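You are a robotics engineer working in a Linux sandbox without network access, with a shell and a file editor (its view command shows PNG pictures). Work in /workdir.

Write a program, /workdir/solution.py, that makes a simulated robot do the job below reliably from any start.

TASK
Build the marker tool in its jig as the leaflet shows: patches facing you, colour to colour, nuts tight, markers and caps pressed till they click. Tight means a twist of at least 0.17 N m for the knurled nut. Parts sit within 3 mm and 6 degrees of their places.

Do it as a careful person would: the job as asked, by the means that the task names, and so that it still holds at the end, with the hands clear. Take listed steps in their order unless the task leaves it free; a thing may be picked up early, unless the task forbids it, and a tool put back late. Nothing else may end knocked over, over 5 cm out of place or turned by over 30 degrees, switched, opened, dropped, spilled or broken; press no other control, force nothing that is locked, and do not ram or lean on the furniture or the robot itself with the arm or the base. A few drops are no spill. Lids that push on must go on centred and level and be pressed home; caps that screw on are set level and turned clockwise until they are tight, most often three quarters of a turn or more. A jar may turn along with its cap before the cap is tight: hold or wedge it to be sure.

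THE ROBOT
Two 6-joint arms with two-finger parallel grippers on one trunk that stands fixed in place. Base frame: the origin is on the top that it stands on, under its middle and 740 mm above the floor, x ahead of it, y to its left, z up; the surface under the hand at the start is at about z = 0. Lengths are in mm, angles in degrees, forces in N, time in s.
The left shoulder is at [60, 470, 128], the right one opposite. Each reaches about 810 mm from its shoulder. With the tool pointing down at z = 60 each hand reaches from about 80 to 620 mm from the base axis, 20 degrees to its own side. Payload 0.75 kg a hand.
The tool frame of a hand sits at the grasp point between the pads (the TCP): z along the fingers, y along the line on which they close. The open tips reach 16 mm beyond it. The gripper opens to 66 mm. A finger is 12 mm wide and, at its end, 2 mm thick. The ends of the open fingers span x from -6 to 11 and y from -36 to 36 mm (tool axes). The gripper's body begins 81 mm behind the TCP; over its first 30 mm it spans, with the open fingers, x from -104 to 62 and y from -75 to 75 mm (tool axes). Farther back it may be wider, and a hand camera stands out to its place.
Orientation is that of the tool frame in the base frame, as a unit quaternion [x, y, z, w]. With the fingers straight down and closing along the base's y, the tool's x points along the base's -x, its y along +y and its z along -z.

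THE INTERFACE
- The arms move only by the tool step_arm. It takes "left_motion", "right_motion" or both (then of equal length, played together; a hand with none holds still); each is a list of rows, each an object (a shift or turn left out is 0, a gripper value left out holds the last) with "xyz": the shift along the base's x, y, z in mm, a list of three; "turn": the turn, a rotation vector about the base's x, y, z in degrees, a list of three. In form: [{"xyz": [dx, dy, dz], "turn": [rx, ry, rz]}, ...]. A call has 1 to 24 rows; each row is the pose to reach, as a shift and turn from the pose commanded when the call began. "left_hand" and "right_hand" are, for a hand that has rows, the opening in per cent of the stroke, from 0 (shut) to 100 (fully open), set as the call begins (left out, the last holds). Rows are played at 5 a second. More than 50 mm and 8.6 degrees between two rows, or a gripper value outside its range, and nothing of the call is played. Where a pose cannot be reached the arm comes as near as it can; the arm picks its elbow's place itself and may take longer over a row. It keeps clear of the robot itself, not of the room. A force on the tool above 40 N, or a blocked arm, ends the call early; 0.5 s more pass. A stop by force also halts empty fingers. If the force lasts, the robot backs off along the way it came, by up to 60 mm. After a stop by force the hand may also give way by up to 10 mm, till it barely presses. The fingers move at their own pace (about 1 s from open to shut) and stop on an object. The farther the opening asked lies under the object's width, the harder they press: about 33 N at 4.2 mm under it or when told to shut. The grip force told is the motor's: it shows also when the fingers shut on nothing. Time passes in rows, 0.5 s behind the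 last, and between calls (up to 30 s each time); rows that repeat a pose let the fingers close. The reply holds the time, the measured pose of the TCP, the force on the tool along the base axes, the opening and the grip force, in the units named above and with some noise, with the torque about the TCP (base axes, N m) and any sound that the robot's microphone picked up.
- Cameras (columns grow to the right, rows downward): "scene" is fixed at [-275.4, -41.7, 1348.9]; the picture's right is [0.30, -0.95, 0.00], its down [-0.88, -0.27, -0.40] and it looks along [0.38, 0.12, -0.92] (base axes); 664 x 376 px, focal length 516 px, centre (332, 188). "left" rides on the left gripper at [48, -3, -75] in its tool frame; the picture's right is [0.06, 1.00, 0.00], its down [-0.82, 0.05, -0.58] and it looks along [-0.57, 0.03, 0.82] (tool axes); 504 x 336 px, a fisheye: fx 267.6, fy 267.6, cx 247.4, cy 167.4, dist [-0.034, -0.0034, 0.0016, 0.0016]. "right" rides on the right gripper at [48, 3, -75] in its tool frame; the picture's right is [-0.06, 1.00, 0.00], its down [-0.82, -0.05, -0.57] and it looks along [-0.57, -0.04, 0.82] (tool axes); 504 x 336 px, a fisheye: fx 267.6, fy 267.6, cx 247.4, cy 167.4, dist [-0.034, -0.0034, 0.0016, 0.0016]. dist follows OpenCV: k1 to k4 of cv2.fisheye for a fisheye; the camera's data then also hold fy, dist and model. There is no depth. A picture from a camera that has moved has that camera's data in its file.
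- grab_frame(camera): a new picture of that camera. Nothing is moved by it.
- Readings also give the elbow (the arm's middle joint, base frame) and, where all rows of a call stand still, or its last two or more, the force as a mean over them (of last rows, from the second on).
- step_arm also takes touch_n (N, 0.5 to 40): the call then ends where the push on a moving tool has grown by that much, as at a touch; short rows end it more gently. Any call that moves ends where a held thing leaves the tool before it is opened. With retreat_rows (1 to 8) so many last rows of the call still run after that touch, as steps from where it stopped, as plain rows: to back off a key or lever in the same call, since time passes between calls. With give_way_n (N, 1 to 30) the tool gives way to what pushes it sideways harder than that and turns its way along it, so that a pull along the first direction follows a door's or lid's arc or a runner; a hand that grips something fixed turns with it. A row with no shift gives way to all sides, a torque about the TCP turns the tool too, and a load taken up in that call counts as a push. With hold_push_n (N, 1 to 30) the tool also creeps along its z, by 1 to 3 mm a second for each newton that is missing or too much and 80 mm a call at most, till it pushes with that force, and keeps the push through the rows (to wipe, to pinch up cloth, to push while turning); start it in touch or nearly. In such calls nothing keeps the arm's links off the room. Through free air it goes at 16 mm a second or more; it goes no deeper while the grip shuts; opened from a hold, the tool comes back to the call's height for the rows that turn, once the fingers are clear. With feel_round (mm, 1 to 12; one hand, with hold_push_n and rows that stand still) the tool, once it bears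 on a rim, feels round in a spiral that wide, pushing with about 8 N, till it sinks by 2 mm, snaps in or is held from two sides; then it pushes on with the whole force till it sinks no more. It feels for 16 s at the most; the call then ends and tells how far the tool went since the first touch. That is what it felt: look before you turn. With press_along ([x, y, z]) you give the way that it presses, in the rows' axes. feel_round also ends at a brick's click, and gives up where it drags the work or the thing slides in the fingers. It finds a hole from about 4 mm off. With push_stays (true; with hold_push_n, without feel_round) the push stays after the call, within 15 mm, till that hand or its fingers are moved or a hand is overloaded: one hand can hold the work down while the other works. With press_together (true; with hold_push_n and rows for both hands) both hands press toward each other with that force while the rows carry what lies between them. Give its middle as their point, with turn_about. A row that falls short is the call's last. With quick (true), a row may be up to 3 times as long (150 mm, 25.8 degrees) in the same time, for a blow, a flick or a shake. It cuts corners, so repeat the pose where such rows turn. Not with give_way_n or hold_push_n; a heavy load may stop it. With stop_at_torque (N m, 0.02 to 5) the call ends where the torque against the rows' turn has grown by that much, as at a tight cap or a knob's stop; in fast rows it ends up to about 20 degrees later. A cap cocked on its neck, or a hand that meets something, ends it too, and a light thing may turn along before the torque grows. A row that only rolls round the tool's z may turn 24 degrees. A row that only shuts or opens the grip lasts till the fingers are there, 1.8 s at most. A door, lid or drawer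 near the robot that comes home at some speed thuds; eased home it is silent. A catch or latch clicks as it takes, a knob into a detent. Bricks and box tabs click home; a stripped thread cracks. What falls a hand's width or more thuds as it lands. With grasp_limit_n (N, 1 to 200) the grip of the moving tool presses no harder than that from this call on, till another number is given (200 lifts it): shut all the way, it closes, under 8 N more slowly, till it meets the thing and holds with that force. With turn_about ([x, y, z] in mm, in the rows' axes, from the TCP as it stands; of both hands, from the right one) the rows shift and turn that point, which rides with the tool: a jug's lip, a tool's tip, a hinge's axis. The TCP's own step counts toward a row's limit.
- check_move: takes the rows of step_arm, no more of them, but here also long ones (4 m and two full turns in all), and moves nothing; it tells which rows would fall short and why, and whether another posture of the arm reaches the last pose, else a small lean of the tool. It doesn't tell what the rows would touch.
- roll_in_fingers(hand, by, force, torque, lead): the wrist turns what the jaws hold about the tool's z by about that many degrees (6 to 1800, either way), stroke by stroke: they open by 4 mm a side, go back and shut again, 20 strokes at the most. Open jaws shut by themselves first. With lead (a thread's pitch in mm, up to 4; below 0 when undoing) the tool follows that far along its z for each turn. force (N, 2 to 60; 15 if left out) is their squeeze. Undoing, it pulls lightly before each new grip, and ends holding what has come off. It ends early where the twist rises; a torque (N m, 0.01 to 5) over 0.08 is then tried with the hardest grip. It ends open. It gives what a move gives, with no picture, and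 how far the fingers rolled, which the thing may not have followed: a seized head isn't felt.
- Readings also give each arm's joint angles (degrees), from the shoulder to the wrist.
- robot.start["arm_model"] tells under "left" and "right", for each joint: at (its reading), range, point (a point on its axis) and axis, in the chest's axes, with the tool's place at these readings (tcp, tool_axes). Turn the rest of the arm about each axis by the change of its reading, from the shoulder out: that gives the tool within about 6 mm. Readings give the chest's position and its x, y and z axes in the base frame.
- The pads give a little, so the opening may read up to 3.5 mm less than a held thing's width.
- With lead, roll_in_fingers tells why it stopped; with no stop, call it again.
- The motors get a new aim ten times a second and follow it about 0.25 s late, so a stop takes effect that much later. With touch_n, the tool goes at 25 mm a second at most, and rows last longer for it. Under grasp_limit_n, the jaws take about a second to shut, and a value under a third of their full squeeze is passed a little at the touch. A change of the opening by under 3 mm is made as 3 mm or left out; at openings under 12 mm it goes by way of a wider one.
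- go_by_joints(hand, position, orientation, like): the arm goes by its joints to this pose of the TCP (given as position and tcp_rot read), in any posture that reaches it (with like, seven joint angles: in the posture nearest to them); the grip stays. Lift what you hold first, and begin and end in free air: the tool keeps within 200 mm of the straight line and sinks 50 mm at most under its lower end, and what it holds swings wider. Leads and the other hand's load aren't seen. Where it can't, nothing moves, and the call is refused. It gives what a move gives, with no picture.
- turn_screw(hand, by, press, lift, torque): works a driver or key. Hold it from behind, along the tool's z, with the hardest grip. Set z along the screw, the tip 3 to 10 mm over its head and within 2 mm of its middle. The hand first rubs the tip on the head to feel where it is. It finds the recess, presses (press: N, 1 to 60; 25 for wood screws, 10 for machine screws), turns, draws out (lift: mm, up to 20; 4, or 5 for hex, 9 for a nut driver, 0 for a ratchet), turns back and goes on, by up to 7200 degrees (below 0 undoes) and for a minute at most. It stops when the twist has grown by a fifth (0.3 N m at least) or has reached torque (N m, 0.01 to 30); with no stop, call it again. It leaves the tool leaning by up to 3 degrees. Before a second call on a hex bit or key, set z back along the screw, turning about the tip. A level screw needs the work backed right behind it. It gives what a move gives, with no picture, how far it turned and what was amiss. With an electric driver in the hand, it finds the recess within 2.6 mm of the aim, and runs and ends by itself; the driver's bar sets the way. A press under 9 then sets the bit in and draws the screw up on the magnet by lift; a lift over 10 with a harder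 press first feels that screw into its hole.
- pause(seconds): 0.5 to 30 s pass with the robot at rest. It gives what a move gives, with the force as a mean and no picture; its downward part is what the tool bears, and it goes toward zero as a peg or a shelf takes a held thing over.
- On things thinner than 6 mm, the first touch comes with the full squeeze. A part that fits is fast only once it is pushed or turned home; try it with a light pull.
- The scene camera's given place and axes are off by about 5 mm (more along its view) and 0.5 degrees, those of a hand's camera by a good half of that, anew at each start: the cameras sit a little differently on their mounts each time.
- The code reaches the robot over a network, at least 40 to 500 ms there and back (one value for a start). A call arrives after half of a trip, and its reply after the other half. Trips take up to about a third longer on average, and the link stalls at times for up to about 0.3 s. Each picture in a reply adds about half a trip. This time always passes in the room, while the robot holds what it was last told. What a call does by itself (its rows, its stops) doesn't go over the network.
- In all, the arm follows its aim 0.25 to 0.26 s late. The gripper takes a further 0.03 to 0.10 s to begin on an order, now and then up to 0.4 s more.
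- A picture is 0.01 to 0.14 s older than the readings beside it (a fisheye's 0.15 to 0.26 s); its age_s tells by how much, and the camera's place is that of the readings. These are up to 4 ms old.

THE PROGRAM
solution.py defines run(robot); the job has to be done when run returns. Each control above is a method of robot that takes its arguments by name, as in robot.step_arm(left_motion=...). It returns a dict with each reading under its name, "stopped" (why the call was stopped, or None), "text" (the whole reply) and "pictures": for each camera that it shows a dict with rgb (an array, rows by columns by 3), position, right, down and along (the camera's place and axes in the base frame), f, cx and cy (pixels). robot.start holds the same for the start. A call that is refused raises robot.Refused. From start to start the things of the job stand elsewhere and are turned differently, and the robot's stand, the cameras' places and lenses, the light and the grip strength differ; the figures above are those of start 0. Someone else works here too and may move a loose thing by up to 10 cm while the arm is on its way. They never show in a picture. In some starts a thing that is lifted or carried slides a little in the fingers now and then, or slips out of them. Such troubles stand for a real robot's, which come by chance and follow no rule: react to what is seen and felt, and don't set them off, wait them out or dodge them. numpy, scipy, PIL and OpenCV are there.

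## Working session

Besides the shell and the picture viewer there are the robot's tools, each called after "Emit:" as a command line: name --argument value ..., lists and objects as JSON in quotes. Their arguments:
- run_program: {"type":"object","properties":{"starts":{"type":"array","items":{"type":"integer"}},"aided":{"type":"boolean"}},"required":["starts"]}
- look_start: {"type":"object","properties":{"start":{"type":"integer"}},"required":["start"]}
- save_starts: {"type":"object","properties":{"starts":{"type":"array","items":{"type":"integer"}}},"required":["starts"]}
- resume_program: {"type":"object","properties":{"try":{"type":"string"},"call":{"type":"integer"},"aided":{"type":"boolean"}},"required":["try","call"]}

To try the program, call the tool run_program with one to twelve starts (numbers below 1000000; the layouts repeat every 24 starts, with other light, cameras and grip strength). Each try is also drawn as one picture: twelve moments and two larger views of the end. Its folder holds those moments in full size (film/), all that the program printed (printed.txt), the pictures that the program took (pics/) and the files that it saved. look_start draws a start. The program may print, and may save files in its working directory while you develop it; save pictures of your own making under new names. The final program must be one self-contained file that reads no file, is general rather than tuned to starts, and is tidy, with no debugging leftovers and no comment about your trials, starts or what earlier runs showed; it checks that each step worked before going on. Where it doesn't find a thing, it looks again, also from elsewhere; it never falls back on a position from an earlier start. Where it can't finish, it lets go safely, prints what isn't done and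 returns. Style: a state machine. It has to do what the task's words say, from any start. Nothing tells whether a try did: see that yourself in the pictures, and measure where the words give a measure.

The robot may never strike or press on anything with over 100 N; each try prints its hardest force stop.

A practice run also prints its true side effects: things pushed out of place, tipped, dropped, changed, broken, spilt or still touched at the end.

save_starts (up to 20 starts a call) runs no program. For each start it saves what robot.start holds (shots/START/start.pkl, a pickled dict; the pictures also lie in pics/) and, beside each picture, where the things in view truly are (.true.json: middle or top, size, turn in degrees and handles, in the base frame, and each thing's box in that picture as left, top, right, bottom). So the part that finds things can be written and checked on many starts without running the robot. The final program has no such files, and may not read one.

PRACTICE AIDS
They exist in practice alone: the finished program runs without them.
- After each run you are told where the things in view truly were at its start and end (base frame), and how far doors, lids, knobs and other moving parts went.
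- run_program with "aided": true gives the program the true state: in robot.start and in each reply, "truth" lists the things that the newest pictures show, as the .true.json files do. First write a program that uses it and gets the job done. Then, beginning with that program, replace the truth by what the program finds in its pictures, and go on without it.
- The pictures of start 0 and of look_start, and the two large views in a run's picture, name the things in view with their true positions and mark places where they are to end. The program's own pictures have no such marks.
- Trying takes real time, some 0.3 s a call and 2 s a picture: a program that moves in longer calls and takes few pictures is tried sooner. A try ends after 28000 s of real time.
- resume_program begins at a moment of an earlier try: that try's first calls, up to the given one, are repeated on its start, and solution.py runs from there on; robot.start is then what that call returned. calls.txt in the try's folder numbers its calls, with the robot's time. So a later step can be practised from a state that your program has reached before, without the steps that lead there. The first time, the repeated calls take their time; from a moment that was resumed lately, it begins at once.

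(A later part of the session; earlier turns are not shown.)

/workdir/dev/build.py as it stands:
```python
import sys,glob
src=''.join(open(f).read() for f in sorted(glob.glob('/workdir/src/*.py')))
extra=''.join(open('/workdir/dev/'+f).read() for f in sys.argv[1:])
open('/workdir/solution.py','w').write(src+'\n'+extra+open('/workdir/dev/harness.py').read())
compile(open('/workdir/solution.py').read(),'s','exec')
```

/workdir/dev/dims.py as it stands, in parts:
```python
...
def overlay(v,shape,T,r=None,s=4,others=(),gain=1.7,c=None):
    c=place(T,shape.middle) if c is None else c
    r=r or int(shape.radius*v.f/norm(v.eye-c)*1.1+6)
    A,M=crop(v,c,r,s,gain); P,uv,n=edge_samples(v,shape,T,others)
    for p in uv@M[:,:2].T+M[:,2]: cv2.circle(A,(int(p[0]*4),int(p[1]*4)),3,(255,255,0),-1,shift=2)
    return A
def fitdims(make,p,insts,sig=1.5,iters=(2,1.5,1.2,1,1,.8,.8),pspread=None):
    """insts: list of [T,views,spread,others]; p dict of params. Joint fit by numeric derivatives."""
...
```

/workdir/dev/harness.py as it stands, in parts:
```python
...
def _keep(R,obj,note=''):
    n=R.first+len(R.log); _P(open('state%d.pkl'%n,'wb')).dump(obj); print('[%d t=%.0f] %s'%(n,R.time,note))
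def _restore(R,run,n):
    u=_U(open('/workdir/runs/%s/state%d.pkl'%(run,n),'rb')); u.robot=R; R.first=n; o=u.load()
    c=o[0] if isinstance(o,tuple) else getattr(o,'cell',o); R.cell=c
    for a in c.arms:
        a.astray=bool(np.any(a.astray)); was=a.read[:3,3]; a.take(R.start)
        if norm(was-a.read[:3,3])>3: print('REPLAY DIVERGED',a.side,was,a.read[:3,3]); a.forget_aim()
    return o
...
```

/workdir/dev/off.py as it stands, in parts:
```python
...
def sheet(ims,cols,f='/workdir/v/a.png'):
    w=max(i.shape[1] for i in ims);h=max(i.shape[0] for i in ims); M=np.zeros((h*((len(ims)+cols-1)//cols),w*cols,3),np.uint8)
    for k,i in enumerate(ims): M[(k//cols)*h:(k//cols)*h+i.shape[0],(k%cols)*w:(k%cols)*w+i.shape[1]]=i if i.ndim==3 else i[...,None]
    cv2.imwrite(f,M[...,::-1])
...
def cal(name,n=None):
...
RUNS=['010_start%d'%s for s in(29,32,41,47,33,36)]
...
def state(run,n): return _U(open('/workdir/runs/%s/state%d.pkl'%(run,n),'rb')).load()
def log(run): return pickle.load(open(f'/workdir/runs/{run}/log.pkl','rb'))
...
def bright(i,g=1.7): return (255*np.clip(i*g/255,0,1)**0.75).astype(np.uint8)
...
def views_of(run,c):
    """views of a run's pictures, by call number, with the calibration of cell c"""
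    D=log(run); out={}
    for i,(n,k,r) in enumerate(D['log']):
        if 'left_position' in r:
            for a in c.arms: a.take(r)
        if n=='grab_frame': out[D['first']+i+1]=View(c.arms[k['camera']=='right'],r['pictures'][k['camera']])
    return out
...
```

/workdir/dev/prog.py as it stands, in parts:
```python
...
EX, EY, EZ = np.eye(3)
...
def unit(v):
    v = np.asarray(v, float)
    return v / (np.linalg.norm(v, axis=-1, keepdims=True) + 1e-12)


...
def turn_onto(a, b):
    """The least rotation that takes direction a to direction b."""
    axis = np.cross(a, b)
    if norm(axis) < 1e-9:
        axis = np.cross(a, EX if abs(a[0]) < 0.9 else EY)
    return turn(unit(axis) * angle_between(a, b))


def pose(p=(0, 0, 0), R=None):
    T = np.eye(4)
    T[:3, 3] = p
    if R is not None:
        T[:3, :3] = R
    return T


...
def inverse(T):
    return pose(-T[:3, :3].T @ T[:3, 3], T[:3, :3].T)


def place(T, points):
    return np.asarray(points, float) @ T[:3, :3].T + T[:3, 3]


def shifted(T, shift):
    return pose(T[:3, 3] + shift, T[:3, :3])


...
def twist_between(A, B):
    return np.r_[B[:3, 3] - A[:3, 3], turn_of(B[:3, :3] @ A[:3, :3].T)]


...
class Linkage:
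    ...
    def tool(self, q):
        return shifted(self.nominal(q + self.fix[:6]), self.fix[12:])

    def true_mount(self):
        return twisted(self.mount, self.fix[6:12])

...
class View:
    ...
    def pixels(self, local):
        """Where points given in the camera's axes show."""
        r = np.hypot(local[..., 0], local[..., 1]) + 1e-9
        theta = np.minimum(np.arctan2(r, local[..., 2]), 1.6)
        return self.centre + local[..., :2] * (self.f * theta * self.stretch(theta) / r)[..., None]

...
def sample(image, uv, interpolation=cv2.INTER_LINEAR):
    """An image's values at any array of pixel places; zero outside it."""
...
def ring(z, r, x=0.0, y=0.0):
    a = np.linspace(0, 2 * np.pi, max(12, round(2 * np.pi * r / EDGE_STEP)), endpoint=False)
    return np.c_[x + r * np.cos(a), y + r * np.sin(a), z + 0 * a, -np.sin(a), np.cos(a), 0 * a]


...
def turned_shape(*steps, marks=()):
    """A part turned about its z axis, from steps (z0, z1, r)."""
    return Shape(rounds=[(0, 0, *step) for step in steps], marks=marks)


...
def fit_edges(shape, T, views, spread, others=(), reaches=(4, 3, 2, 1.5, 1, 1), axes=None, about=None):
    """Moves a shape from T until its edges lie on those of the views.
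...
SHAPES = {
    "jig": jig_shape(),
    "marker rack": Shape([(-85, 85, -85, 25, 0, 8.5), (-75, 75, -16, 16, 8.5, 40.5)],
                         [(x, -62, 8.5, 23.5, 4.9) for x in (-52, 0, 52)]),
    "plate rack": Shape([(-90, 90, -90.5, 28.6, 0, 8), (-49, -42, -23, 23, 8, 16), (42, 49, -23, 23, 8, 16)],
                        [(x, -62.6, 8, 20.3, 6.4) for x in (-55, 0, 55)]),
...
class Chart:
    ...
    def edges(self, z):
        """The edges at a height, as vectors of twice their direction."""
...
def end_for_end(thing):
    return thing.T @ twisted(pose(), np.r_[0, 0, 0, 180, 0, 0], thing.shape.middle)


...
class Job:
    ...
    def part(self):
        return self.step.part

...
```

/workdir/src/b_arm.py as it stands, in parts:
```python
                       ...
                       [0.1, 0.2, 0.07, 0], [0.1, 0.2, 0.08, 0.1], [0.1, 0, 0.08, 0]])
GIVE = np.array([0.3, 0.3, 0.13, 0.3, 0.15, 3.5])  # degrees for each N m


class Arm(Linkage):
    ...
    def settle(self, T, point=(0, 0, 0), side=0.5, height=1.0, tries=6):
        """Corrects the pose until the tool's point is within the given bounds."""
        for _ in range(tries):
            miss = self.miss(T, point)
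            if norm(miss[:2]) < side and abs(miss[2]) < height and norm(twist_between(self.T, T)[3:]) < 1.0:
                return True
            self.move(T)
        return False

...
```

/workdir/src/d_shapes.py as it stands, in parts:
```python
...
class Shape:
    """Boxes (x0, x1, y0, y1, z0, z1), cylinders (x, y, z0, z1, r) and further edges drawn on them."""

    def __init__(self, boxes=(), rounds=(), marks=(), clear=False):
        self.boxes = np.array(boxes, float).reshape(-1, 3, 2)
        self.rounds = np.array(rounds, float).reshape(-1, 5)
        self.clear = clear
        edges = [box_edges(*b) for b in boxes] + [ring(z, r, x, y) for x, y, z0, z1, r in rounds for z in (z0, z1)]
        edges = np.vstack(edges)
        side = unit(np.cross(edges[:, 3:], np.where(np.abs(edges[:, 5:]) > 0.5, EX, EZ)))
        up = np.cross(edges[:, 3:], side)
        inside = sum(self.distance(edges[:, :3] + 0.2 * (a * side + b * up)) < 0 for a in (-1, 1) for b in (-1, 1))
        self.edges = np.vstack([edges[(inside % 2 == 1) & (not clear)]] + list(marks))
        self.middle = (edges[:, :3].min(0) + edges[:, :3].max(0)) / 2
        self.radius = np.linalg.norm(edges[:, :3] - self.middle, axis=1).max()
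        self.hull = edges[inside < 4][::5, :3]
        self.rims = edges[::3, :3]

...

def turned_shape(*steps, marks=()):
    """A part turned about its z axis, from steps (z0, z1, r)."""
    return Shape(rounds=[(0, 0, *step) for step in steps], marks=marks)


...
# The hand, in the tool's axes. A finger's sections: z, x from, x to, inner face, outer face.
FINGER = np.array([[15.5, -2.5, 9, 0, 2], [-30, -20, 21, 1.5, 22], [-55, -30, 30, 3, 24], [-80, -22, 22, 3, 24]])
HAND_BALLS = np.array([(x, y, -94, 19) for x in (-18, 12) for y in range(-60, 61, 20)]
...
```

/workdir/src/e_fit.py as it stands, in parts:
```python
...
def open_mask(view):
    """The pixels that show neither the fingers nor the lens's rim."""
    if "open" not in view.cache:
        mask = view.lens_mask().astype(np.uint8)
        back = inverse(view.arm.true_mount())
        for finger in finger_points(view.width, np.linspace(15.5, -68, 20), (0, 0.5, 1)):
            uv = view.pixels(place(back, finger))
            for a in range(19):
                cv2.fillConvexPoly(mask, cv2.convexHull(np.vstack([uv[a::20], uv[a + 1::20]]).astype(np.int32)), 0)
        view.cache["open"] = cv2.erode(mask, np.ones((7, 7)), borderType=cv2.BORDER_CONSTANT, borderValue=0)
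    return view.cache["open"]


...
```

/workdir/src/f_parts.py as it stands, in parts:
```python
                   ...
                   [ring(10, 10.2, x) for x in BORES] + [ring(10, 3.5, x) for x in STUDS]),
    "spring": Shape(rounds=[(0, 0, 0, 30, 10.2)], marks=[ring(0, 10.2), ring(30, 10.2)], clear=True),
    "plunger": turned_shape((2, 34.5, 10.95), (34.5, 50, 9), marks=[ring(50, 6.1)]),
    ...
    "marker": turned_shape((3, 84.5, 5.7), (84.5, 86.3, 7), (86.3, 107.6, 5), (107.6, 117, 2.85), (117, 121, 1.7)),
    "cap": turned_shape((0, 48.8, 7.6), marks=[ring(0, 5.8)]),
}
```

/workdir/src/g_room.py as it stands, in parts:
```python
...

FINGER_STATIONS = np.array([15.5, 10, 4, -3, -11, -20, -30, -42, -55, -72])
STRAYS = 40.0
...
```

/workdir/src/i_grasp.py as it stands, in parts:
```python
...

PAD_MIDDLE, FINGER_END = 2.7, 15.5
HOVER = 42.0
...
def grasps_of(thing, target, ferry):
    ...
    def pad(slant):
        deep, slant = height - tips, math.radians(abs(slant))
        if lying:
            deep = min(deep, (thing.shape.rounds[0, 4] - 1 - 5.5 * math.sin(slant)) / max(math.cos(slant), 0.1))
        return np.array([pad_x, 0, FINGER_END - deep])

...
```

View /workdir/v/a.png

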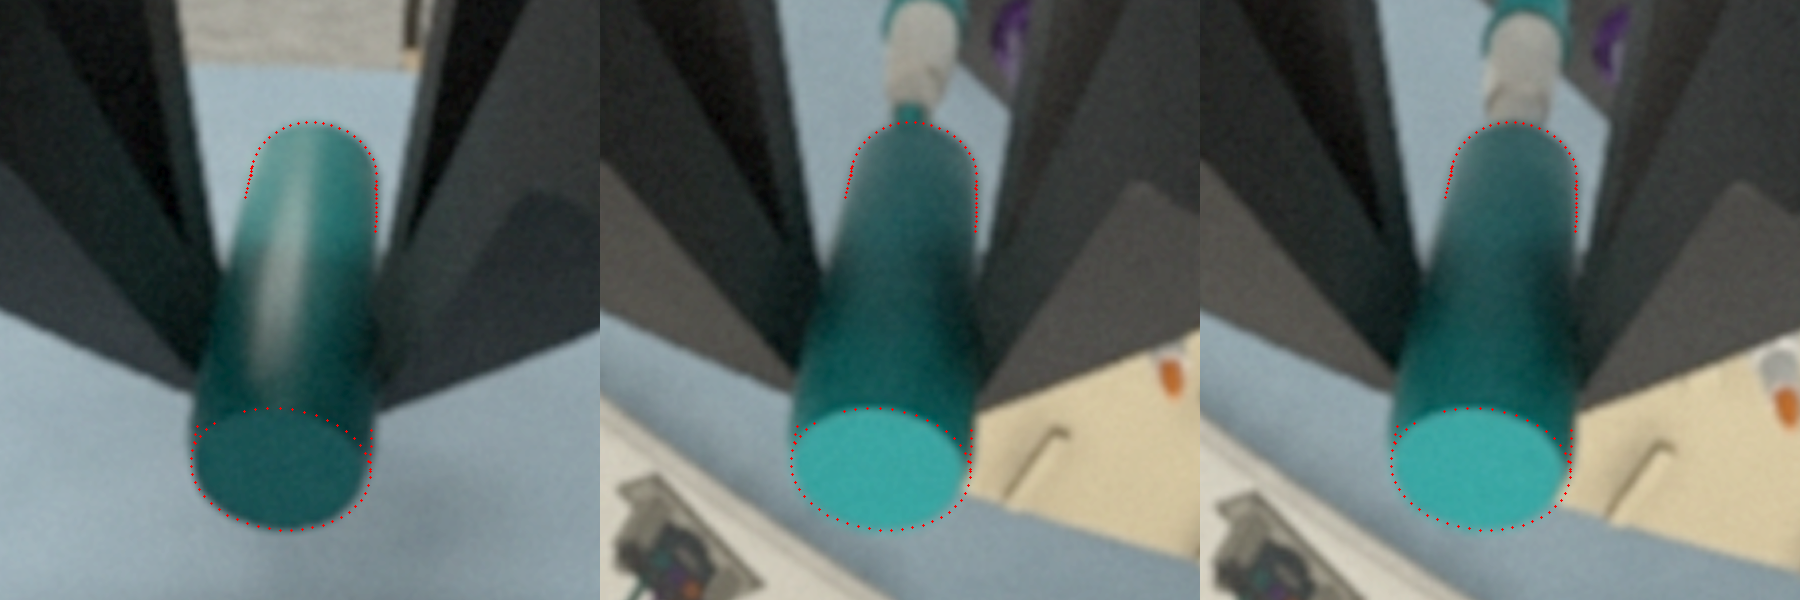

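```bash
cd /workdir/dev; cat > t.py <<'E'
from off import *
job=state('038_start26',600); c=job.cell; hold=c.left.hold; P=job.part
print(c.left.fix)
V=views_of('038_start26',c); D=log('038_start26'); S=SHAPES['cap']
def tr(k): 
    r=D['log'][k-D['first']-1][2]; return [(t['centre'],t['yaw'],t['tilt']) for t in r.get('truth',[]) if t['name']=='teal marker cap']
for k in (590,595,597):
    v=V[k]; T0=v.tool@hold; los=unit(v.eye-place(T0,S.middle))
    for d in (0,3,6):
        T,sh=fit_edges(S,shifted(T0,d*los),[v],(5,5,5,5,5,5),(),(4,3,2,1.5,1,1,1,1)); print(k,d,place(T,S.middle),twist_between(T0,T),round(sh,2),tr(k))
j2=state('038_start26',572); T0=j2.part.T
for ks in ((574,),(577,),(580,),(582,),(574,577,580,582)):
    T,sh=fit_edges(S,T0,[V[k] for k in ks],(5,5,5,5,5,5),(),(6,4,3,2,1.5,1,1,1,1)); print(ks,place(T,S.middle),T[:3,2],round(sh,2),tr(ks[0]))
for i in range(30,40):
    n,k,r=D['log'][i]
    print(D['first']+i+1,n,r.get('left_position'),r.get('left_force'),r.get('left_width'),r['stopped'])
E
python3 t.py
```

```text
[ 0.08 -0.14  0.38  1.33 -0.97  1.56 -0.34 -0.58 -4.14 -0.15 -0.22 -0.    0.64 -0.1   0.97]
590 0 [112.29 160.85  45.73] [-1.23  0.07 -0.54 -0.01  0.85 -0.46] 0.74 [([119.0, 164.0, 49.0], -91.0, 90)]
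590 3 [112.31 160.85  45.75] [-1.21  0.05 -0.54 -0.    0.83 -0.44] 0.74 [([119.0, 164.0, 49.0], -91.0, 90)]
590 6 [112.37 160.86  45.79] [-1.15  0.06 -0.5  -0.01  0.81 -0.44] 0.74 [([119.0, 164.0, 49.0], -91.0, 90)]
595 0 [268.76 182.78 224.3 ] [ 0.47  0.4  -0.95 -0.12  0.48 -0.  ] 0.74 [([265.0, 184.0, 228.0], -120.0, 3)]
595 3 [268.74 182.76 224.34] [ 0.46  0.39 -0.92 -0.11  0.47 -0.  ] 0.74 [([265.0, 184.0, 228.0], -120.0, 3)]
595 6 [268.71 182.74 224.38] [ 0.44  0.38 -0.87 -0.1   0.44 -0.  ] 0.75 [([265.0, 184.0, 228.0], -120.0, 3)]
597 0 [270.32 182.38 216.21] [ 0.36  0.31 -0.87 -0.17  0.53 -0.  ] 0.77 [([267.0, 183.0, 220.0], -121.0, 2)]
597 3 [270.31 182.37 216.24] [ 0.35  0.3  -0.85 -0.16  0.52 -0.  ] 0.77 [([267.0, 183.0, 220.0], -121.0, 2)]
597 6 [270.28 182.35 216.28] [ 0.34  0.29 -0.81 -0.15  0.5  -0.  ] 0.77 [([267.0, 183.0, 220.0], -121.0, 2)]
(574,) [120.02 157.62   5.88] [-1.    0.01  0.04] 0.67 [([122.0, 161.0, 8.0], -90.0, 90)]
(577,) [122.76 159.7    1.63] [-1.    0.   -0.08] 0.77 [([122.0, 161.0, 8.0], -90.0, 90)]
(580,) [116.08 157.51   4.  ] [-1.    0.01  0.06] 0.68 [([122.0, 161.0, 8.0], -90.0, 90)]
(582,) [116.13 157.95   4.99] [-1.    0.    0.05] 0.59 [([122.0, 161.0, 8.0], -90.0, 90)]
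(574, 577, 580, 582) [120.65 157.84   7.9 ] [-1.    0.    0.01] 0.51 [([122.0, 161.0, 8.0], -90.0, 90)]
581 step_arm [138.2, 160.7, 33.1] [1.0, -1.4, 4.7] 35.0 None
582 grab_frame None None None None
583 step_arm [130.7, 160.5, 17.9] [7.0, -3.4, 17.5] 35.3 None
584 step_arm [130.7, 160.5, 17.9] [8.2, -2.5, 18.3] 35.3 None
585 step_arm [130.7, 160.5, 17.9] [7.5, -2.5, 18.7] 35.3 None
586 step_arm [130.7, 160.5, 18.0] [9.7, -3.1, 20.1] 35.7 None
587 step_arm [130.7, 160.6, 18.0] [9.1, -2.1, 23.1] 35.7 None
588 step_arm [130.0, 163.9, 17.7] [3.6, 0.5, 9.1] 14.3 None
589 step_arm [128.1, 165.9, 58.9] [-0.5, 0.1, -5.6] 14.3 None
590 grab_frame None None None None
```

```bash
cd /workdir/dev; cat dims.py; cat > t44.py <<'E'
from off import *
ims=[]
sets=[(r,)+cal(r)[:2] for r in RUNS]
for run,n in (('011_start43',43),):
    pass
for r,arms,views in sets:
    for a in arms:
        vs=[v for v in views if v.arm is a]; v=vs[0]
        L=np.percentile([w.rgb.max(2) for w in vs],80,axis=0).astype(np.float32)
        M=a.true_mount(); out=[]
        for s in (-1,1):
            # picture of the plane of the inner face, in tool x,z
            x,z=np.meshgrid(np.arange(-15,20,0.1),np.arange(25,-10,-0.1))
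            P=np.dstack([x,0*x+s*v.width/2,z]); A=sample(L,v.pixels(place(inverse(M),P)))
            A=np.clip(A/np.percentile(A,90)*255,0,255).astype(np.uint8); A=cv2.cvtColor(A,cv2.COLOR_GRAY2RGB)
            for xx in (-2.5,9): cv2.circle(A,(int((xx+15)*10),int((25-15.5)*10)),3,(255,0,0),-1)
            ims.append(A[::2,::2])
        print(r,a.side,a.fix[6:12],v.width,round(v.f,1),v.centre)
sheet(ims,8)
E
python3 t44.py
```

```text
from off import *
def overlay(v,shape,T,r=None,s=4,others=(),gain=1.7,c=None):
    c=place(T,shape.middle) if c is None else c
    r=r or int(shape.radius*v.f/norm(v.eye-c)*1.1+6)
    A,M=crop(v,c,r,s,gain); P,uv,n=edge_samples(v,shape,T,others)
    for p in uv@M[:,:2].T+M[:,2]: cv2.circle(A,(int(p[0]*4),int(p[1]*4)),3,(255,255,0),-1,shift=2)
    return A
def fitdims(make,p,insts,sig=1.5,iters=(2,1.5,1.2,1,1,.8,.8),pspread=None):
    """insts: list of [T,views,spread,others]; p dict of params. Joint fit by numeric derivatives."""
    keys=list(p); p=dict(p); p0=dict(p)
    for reach in iters:
        sh=make(**p); N=len(keys); A=np.eye(N+6*len(insts))*0; b=np.zeros(len(A))
        alt=[make(**{**p,k:p[k]+0.2}) for k in keys]
        for j,I in enumerate(insts):
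            T,views,spread,others=I[:4]; ab=place(T,sh.middle); A[N+6*j:N+6*j+6,N+6*j:N+6*j+6]+=np.diag(np.array(spread,float)**-2*10)
            for v in views:
                P,uv,n=edge_samples(v,sh,T,others,1.5)
                if len(P)<4: continue
                off,cl=nearest_edges(v,uv,n,reach,sh.clear)
                shift=np.stack([((v.project(P+0.01*e)-uv)*n).sum(1)*100 for e in np.eye(3)],1)
                J=np.zeros((len(P),len(A))); J[:,N+6*j:N+6*j+6]=np.c_[shift,np.radians(np.cross(P-ab,shift))]
                from scipy.spatial import cKDTree
                eye=place(inverse(T),v.eye)
                for k,s2 in enumerate(alt):
                    hid=s2.hides; s2.hides=lambda e,q,m=0:np.zeros(len(q),bool); E=s2.seen_edges(eye); del s2.hides
                    Q=place(T,E[:,:3]); d,i=cKDTree(Q).query(P); D=E[i,3:]@T[:3,:3].T; dv=Q[i]-P; dv-=D*(dv*D).sum(1,keepdims=True)
                    g=(dv*shift).sum(1)/0.2; J[:,k]=np.where(np.linalg.norm(dv,axis=1)>0.06,g,0)*(d<0.8)
                w=cl/(1+(off/reach)**2)**2*0.3
                A+=J.T@(J*w[:,None]); b+=J.T@(w*off)
        A[:N,:N]+=np.eye(N)/sig**2; b[:N]-=np.array([p[k]-p0[k] for k in keys])/sig**2
        x=np.linalg.solve(A,b)
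        for k,key in enumerate(keys): p[key]+=x[k]
        for j,I in enumerate(insts): I[0]=twisted(I[0],x[N+6*j:N+6*j+6],place(I[0],sh.middle))
    sd=np.sqrt(np.diag(np.linalg.inv(A)))
    print(' '.join(f'{k}={p[k]:.2f}({sd[i]:.2f})' for i,k in enumerate(keys)))
    for I in insts: print('  pose',I[0][:3,3],'yaw %.2f'%yaw_of(I[0]),'axis',np.degrees(I[0][:3,2]))
    return p
def near(views,p,d): return [v for v in views if norm(v.eye-p)<d]
010_start29 left [-2.37 -1.03 -1.29 -0.01 -0.04 -0.  ] 66.0 267.6 [247.4 167.4]
010_start29 right [-1.7  -1.62 -2.6   0.04  0.03  0.  ] 66.0 267.6 [247.4 167.4]
010_start32 left [ 1.16 -0.56 -1.46  0.15 -0.14  0.  ] 66.1 267.6 [247.4 167.4]
010_start32 right [-2.04  0.27  0.74  0.1  -0.15  0.  ] 66.1 267.6 [247.4 167.4]
010_start41 left [ 0.07  2.23 -2.53 -0.1  -0.08 -0.01] 66.1 267.6 [247.4 167.4]
010_start41 right [-6.04  1.56  1.6   0.04  0.05 -0.  ] 66.1 267.6 [247.4 167.4]
010_start47 left [-2.24  2.04 -2.49  0.07 -0.22 -0.  ] 65.9 267.6 [247.4 167.4]
010_start47 right [-1.14  3.4   0.62 -0.24  0.12 -0.01] 65.9 267.6 [247.4 167.4]
010_start33 left [-0.06 -3.68  1.02  0.14 -0.56  0.  ] 66.0 267.6 [247.4 167.4]
010_start33 right [ 0.   -0.37 -3.96  0.04  0.08  0.  ] 66.0 267.6 [247.4 167.4]
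010_start36 left [ 0.32 -2.03 -1.29  0.04 -0.32  0.  ] 66.0 267.6 [247.4 167.4]
010_start36 right [-2.89 -0.64  2.5  -0.14  0.07 -0.  ] 66.0 267.6 [247.4 167.4]
```

View /workdir/v/a.png

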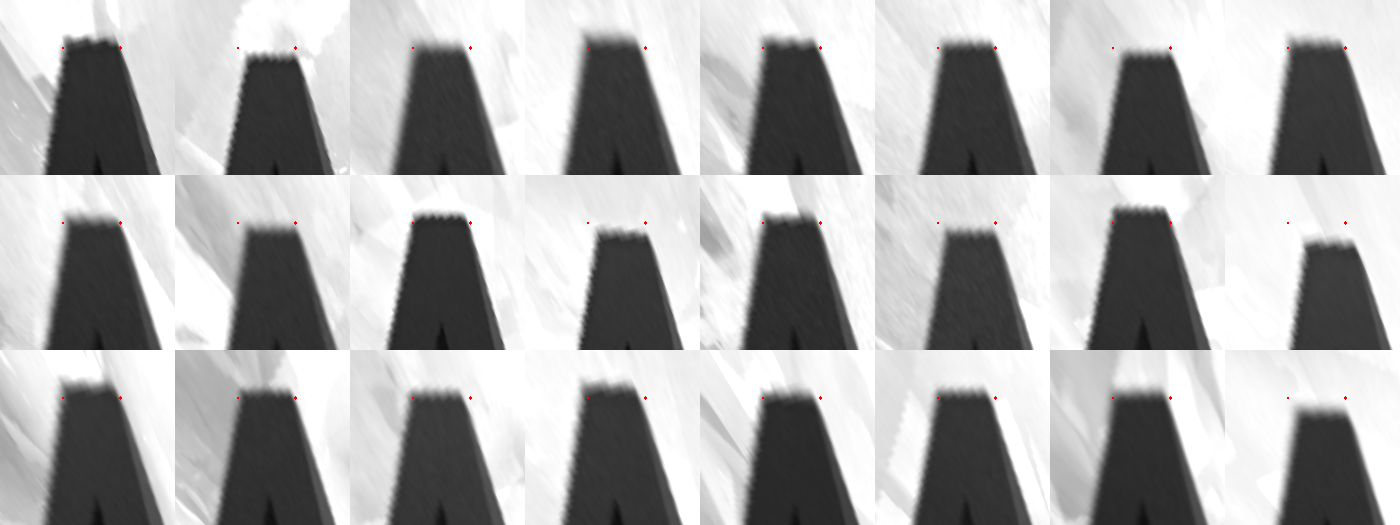

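```bash
cd /workdir/dev; cat > t.py <<'E'
from dims import *
job=state('038_start26',600); c=job.cell; hold=c.left.hold
V=views_of('038_start26',c); S=SHAPES['cap']
j2=state('038_start26',572); vs=[V[k] for k in (574,577,580,582)]
T,sh=fit_edges(S,end_for_end(j2.part),vs,(5,5,5,5,5,5),(),(6,4,3,2,1.5,1,1,1,1))
ims=[overlay(v,S,T,55,4) for v in vs]
def make(r,r1,r2,L): return turned_shape((0,15,r),(15,30,r1),(30,L,r2),marks=[ring(0,5.8)])
def make(r,L,r2): 
    s=turned_shape((0,L-1,r),(L-1,L,r2),marks=[ring(0,5.8)]); s.edges=s.edges[np.abs(s.edges[:,2]-(L-1))>0.01]; return s
I=[[T,vs,(5,5,5,5,5,5),()]]
p=fitdims(make,dict(r=7.6,L=48.8,r2=7.4),I)
ims+=[overlay(v,make(**p),I[0][0],55,4) for v in vs]
sheet(ims,4)
E
python3 t.py
```

```text
r=7.36(0.07) L=49.87(0.33) r2=6.49(0.12)
  pose [ 95.94 158.     8.32] yaw 5.79 axis [57.28 -0.43  1.37]
```

View /workdir/v/a.png

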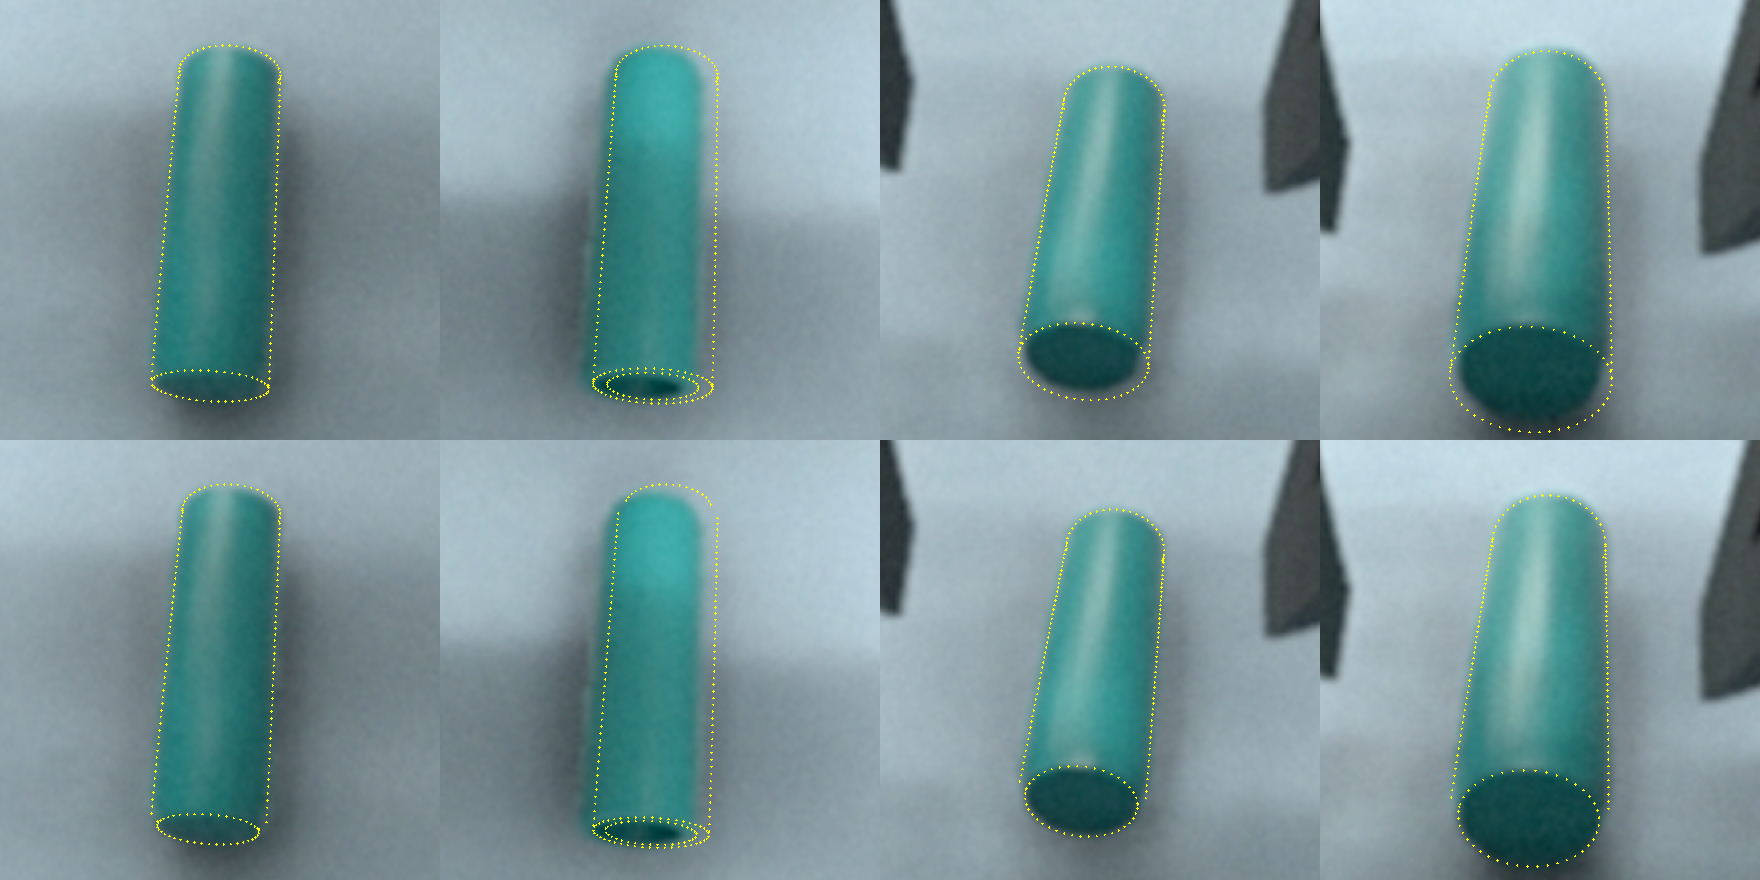

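```bash
cd /workdir/dev; cat > t.py <<'E'
from dims import *
job=state('038_start26',600); c=job.cell; hold=c.left.hold
V=views_of('038_start26',c)
j0=state('038_start26',550); P=[s.part for s in j0.steps if str(s.part)=='teal cap'][0]
def make(r,L,r2,t=4): 
    s=turned_shape((0,L-t,r),(L-t,L,r2),marks=[ring(0,5.8)]); return s
S=make(7.5,49,6.5)
vs=[V[k] for k in (553,556,558,560)]
ims=[]
for T0 in (P.T,end_for_end(P)):
    T,sh=fit_edges(S,T0,vs,(5,5,5,5,5,5),(),(6,4,3,2,1.5,1,1,1,1)); print(sh,place(T,S.middle))
    ims+=[overlay(v,S,T,65,3) for v in vs]
A=[bright(cv2.resize(V[k].rgb[95:165,170:330],None,fx=5,fy=5,interpolation=cv2.INTER_CUBIC),1.6) for k in (564,)]+[bright(cv2.resize(V[k].rgb[80:150,180:340],None,fx=5,fy=5,interpolation=cv2.INTER_CUBIC),1.6) for k in (560,)]
sheet(ims+[A[0][:,:390],A[0][:,410:],A[1][:,:390],A[1][:,410:]],4)
E
python3 t.py
```

```text
0.4162777725592851 [101.51   2.5    7.04]
0.401117092533287 [101.4    1.86   9.55]
```

View /workdir/v/a.png

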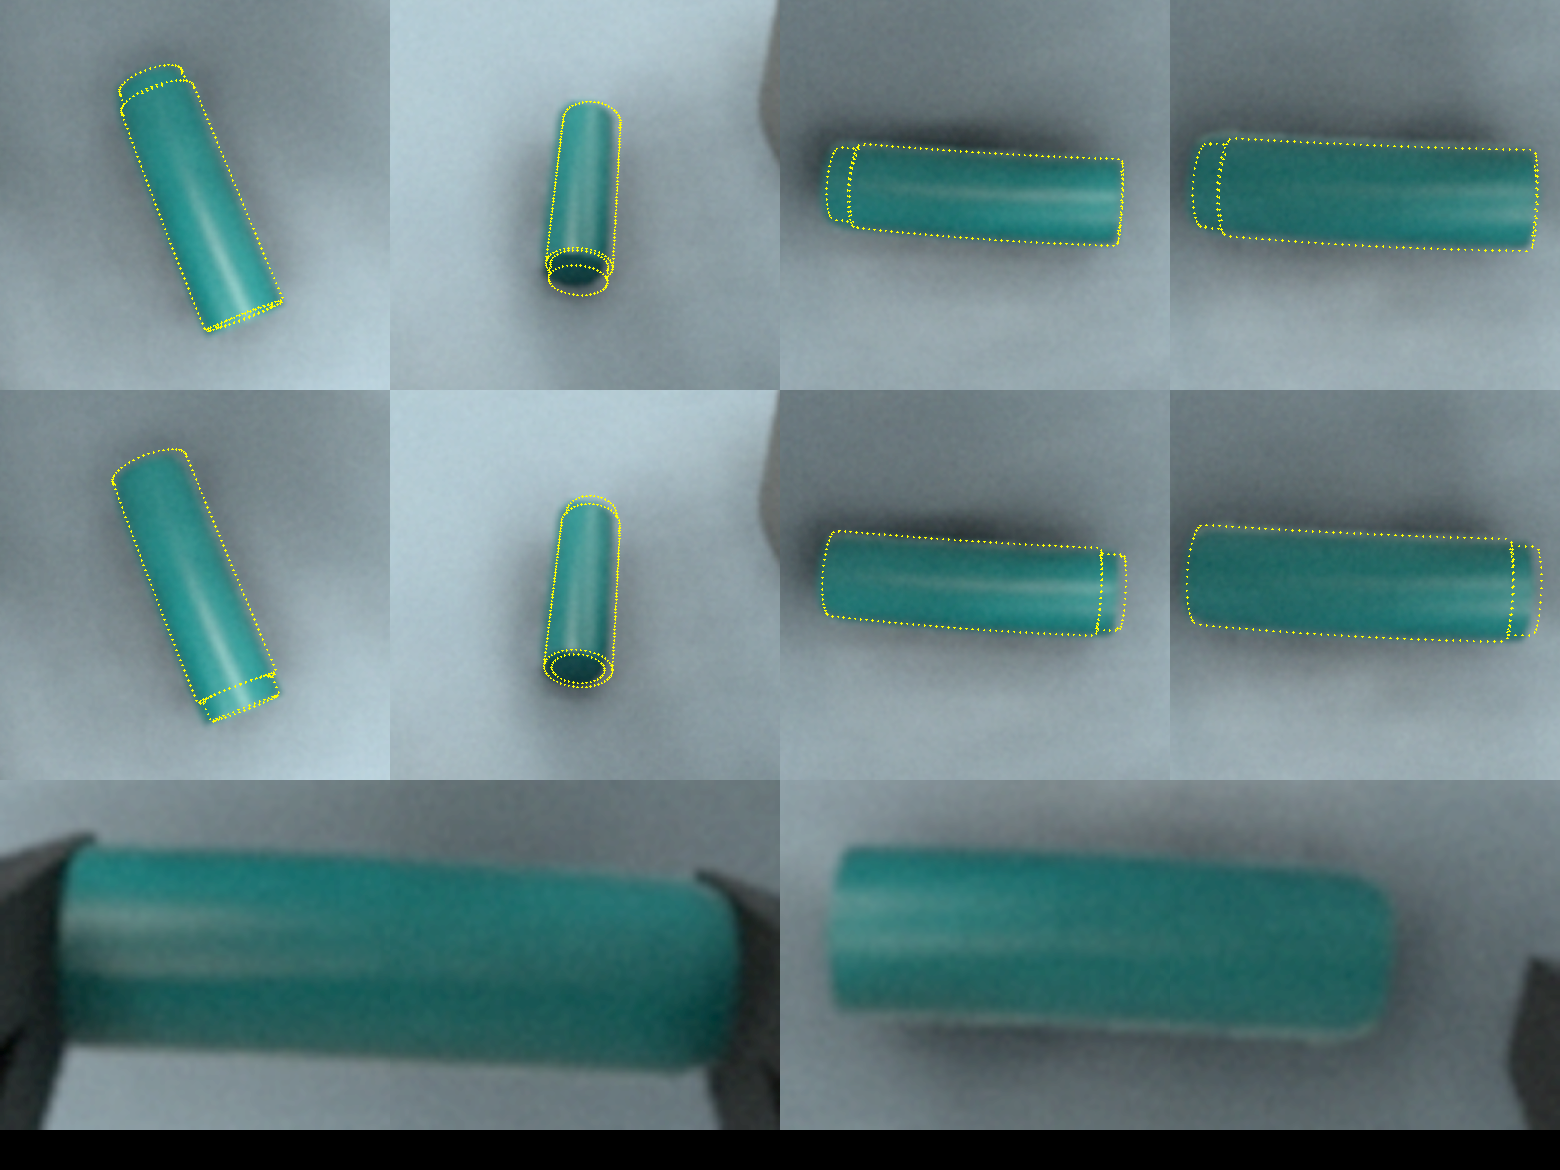

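```bash
cd /workdir; python3 - <<'E'
import re
p='src/d_shapes.py'; s=open(p).read()
s=s.replace('''    """Boxes (x0, x1, y0, y1, z0, z1), cylinders (x, y, z0, z1, r) and further edges drawn on them."""

    def __init__(self, boxes=(), rounds=(), marks=(), clear=False):''','''    """Boxes (x0, x1, y0, y1, z0, z1), cylinders (x, y, z0, z1, r) and further edges marked on them.

    A smooth shape shows no edges but the marked ones; a clear one hides nothing.
    """

    def __init__(self, boxes=(), rounds=(), marks=(), smooth=False, clear=False):''')
s=s.replace("& (not clear)]]","& (not smooth)]]")
s=s.replace('''def turned_shape(*steps, marks=()):''','''def turned_shape(*steps, **looks):''').replace("for step in steps], marks=marks)","for step in steps], **looks)")
open(p,'w').write(s)
p='src/f_parts.py'; s=open(p).read()
s=s.replace('''Shape(rounds=[(0, 0, 0, 30, 10.2)], marks=[ring(0, 10.2), ring(30, 10.2)], clear=True)''','''turned_shape((0, 30, 10.2), clear=True)''')
s=s.replace('''turned_shape((0, 48.8, 7.6), marks=[ring(0, 5.8)])''','''turned_shape((0, 47, 7.5), (47, 49, 6.5), marks=[ring(0, 7.5), ring(0, 5.8), ring(49, 6.5)], smooth=True)''')
open(p,'w').write(s)
E
cd dev; cat > t.py <<'E'
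from dims import *
job=state('038_start26',600); c=job.cell; hold=c.left.hold
V=views_of('038_start26',c)
j0=state('038_start26',550); P=[s.part for s in j0.steps if str(s.part)=='teal cap'][0]
def make(r,L,r2,rm,rh): return turned_shape((0,L-2,r),(L-2,L,r2),marks=[ring(0,rm),ring(0,rh),ring(L,r2)],smooth=True)
S=SHAPES['cap']; print(len(SHAPES['spring'].edges))
j2=state('038_start26',572)
I=[]; ims=[]
for T0,ks in ((P.T,(553,556,558,560)),(end_for_end(j2.part),(574,577,580,582))):
    vs=[V[k] for k in ks]
    T,sh=fit_edges(S,T0,vs,(5,5,5,5,5,5),(),(6,4,3,2,1.5,1,1,1,1)); print(sh,place(T,S.middle))
    for v in vs:
        T1,sh=fit_edges(S,T,[v],(5,5,5,1,1,5),(),(4,3,2,1.5,1,1,1,1)); print('   ',round(sh,2),place(T1,S.middle)); 
        T1,sh=fit_edges(S,pose(np.r_[T[:2,3],7.8],turn_onto(T[:3,2],unit(T[:3,2]*(1,1,0)))@T[:3,:3]),[v],(3,3,.01,.01,.01,3),(),(4,3,2,1.5,1,1,1,1))
        I.append([T1,[v],(3,3,0.5,0.1,0.1,3),()])
p=fitdims(make,dict(r=7.5,L=49,r2=6.5,rm=7.5,rh=5.8),I)
for k in (590,595,597):
    v=V[k]; T0=v.tool@hold; los=unit(v.eye-place(T0,S.middle))
    T,sh=fit_edges(make(**p),shifted(T0,3*los),[v],(5,5,5,5,5,5),(),(4,3,2,1.5,1,1,1,1)); print(k,place(T,S.middle),twist_between(T0,T),round(sh,2)); I.append([T,[v]])
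sheet([overlay(i[1][0],make(**p),i[0],65,3) for i in I],4)
E
python3 t.py
```

```text
128
0.48308152119064734 [101.44   1.95   7.81]
    0.84 [100.81   1.84   7.51]
    0.89 [102.46   0.86   7.23]
    0.79 [101.66   3.02   7.93]
    0.72 [101.98   2.85   7.92]
0.6557165371376605 [120.63 157.8    8.31]
    0.77 [120.73 157.67   7.57]
    0.77 [121.65 159.69   5.26]
    0.88 [120.25 157.72   8.07]
    0.8 [120.83 157.87   8.77]
r=7.36(0.04) L=49.18(0.16) r2=6.64(0.09) rm=7.30(0.14) rh=5.95(0.31)
  pose [ 92.93 -21.4    7.72] yaw -156.82 axis [18.37 54.27 -0.  ]
  pose [ 94.57 -22.13   7.78] yaw 154.49 axis [18.54 54.21  0.  ]
  pose [ 93.55 -20.25   7.8 ] yaw 161.82 axis [18.62 54.18 -0.  ]
  pose [ 93.7  -20.4    7.83] yaw 148.01 axis [18.96 54.07  0.  ]
  pose [ 96.12 157.81   7.81] yaw 89.94 axis [57.29 -0.38 -0.  ]
  pose [ 96.05 159.77   7.61] yaw 88.37 axis [57.3  -0.16  0.  ]
  pose [ 95.34 157.9    7.92] yaw 91.07 axis [57.29 -0.43 -0.  ]
  pose [ 95.23 158.19   8.11] yaw 90.65 axis [57.29 -0.69 -0.  ]
590 [117.95 161.12  50.01] [ 4.28  0.23  2.15 -0.05 -2.84 -0.19] 0.76
595 [265.24 179.81 229.84] [-1.84 -1.52  4.52  2.31 -2.32  0.03] 0.77
597 [266.86 179.46 221.69] [-1.89 -1.58  4.54  2.23 -2.28  0.01] 0.79
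```

View /workdir/v/a.png

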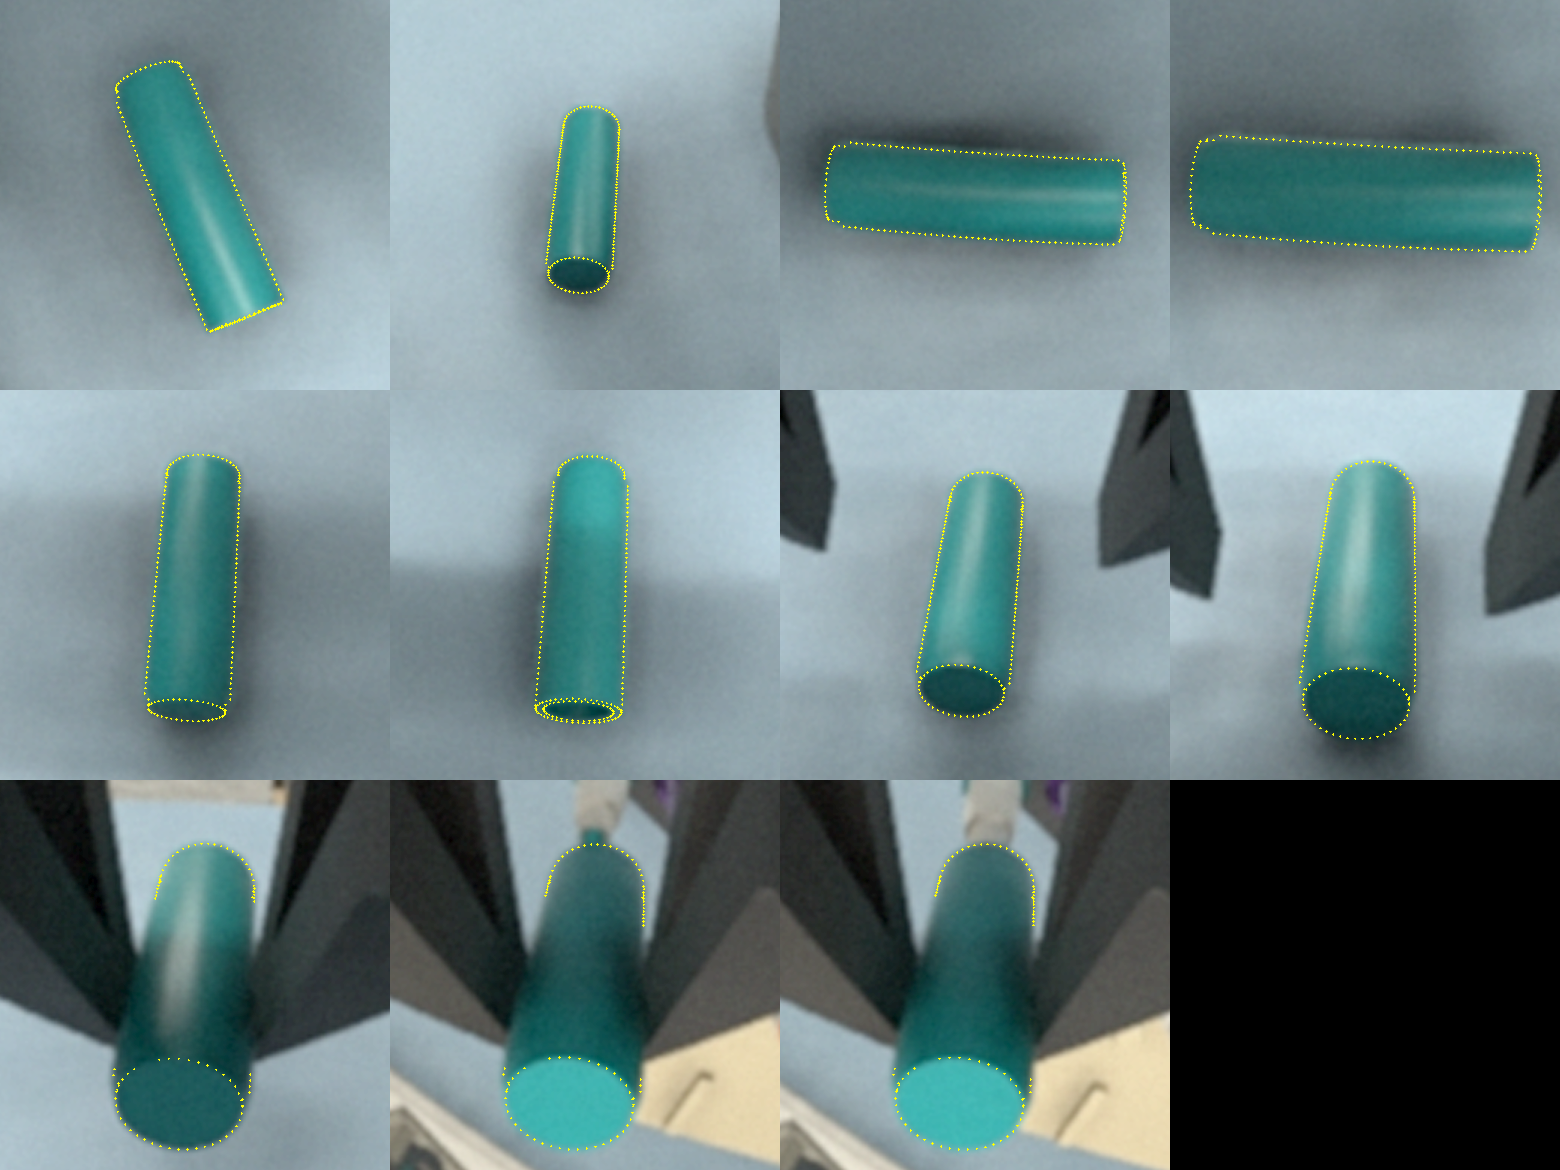

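```bash
cd /workdir; python3 - <<'E'
def sub(p,a,b,n=1):
    s=open(p).read(); assert s.count(a)>=1,(p,a); open(p,'w').write(s.replace(a,b) if n==0 else s.replace(a,b,n))
sub('src/f_parts.py','turned_shape((0, 47, 7.5), (47, 49, 6.5), marks=[ring(0, 7.5), ring(0, 5.8), ring(49, 6.5)], smooth=True)','turned_shape((0, 47, 7.4), (47, 49.1, 6.6), marks=[ring(0, 7.35), ring(0, 5.9), ring(49.1, 6.6)], smooth=True)')
sub('src/f_parts.py','turned_shape((0, 30, 10.2), clear=True)','turned_shape((0, 30, 10.2), clear=True)')
sub('src/i_grasp.py','PAD_MIDDLE, FINGER_END = 2.7, 15.5','PAD_MIDDLE, FINGER_END = 2.7, 16.0')
sub('src/i_grasp.py','thing.shape.rounds[0, 4] - 1 - 5.5','thing.shape.rounds[0, 4] - 1.4 - 5.5')
sub('src/g_room.py','FINGER_STATIONS = np.array([15.5,','FINGER_STATIONS = np.array([16,')
sub('src/d_shapes.py','FINGER = np.array([[15.5,','FINGER = np.array([[16,')
sub('src/e_fit.py','np.linspace(15.5, -68, 20)','np.linspace(16, -68, 20)')
sub('src/b_arm.py','''        """Corrects the pose until the tool's point is within the given bounds."""
        for _ in range(tries):
            miss = self.miss(T, point)
''','''        """Corrects the pose until the tool's point is within the given bounds, or rises off what it bears on."""
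        for _ in range(tries):
            if self.force[2] > BEARING:
                T = shifted(T, (height + 0.3 - self.miss(T, point)[2]) * EZ)
            miss = self.miss(T, point)
''')
sub('src/b_arm.py','''GIVE = np.array([0.3, 0.3, 0.13, 0.3, 0.15, 3.5])  # degrees for each N m
''','''GIVE = np.array([0.3, 0.3, 0.13, 0.3, 0.15, 3.5])  # degrees for each N m
BEARING = 13.0  # N upward, more than the joints' friction feigns
''')
E
cat > dev/x7.py <<'E'
_LIMIT=900
def _STOP(job,where=None):
    if where=='aligned': _keep(job.cell.robot,job,'aligned')
    return job.step.troubles>0 or (where is None and job.part.colour!='teal')
def run(robot):
    job=_restore(robot,'038_start26',572); c=job.cell
    job.part.T=end_for_end(job.part)
    job.aside=False
    job.run(job.plan)
E
python3 dev/build.py x7.py
```

```text
(no output)
```

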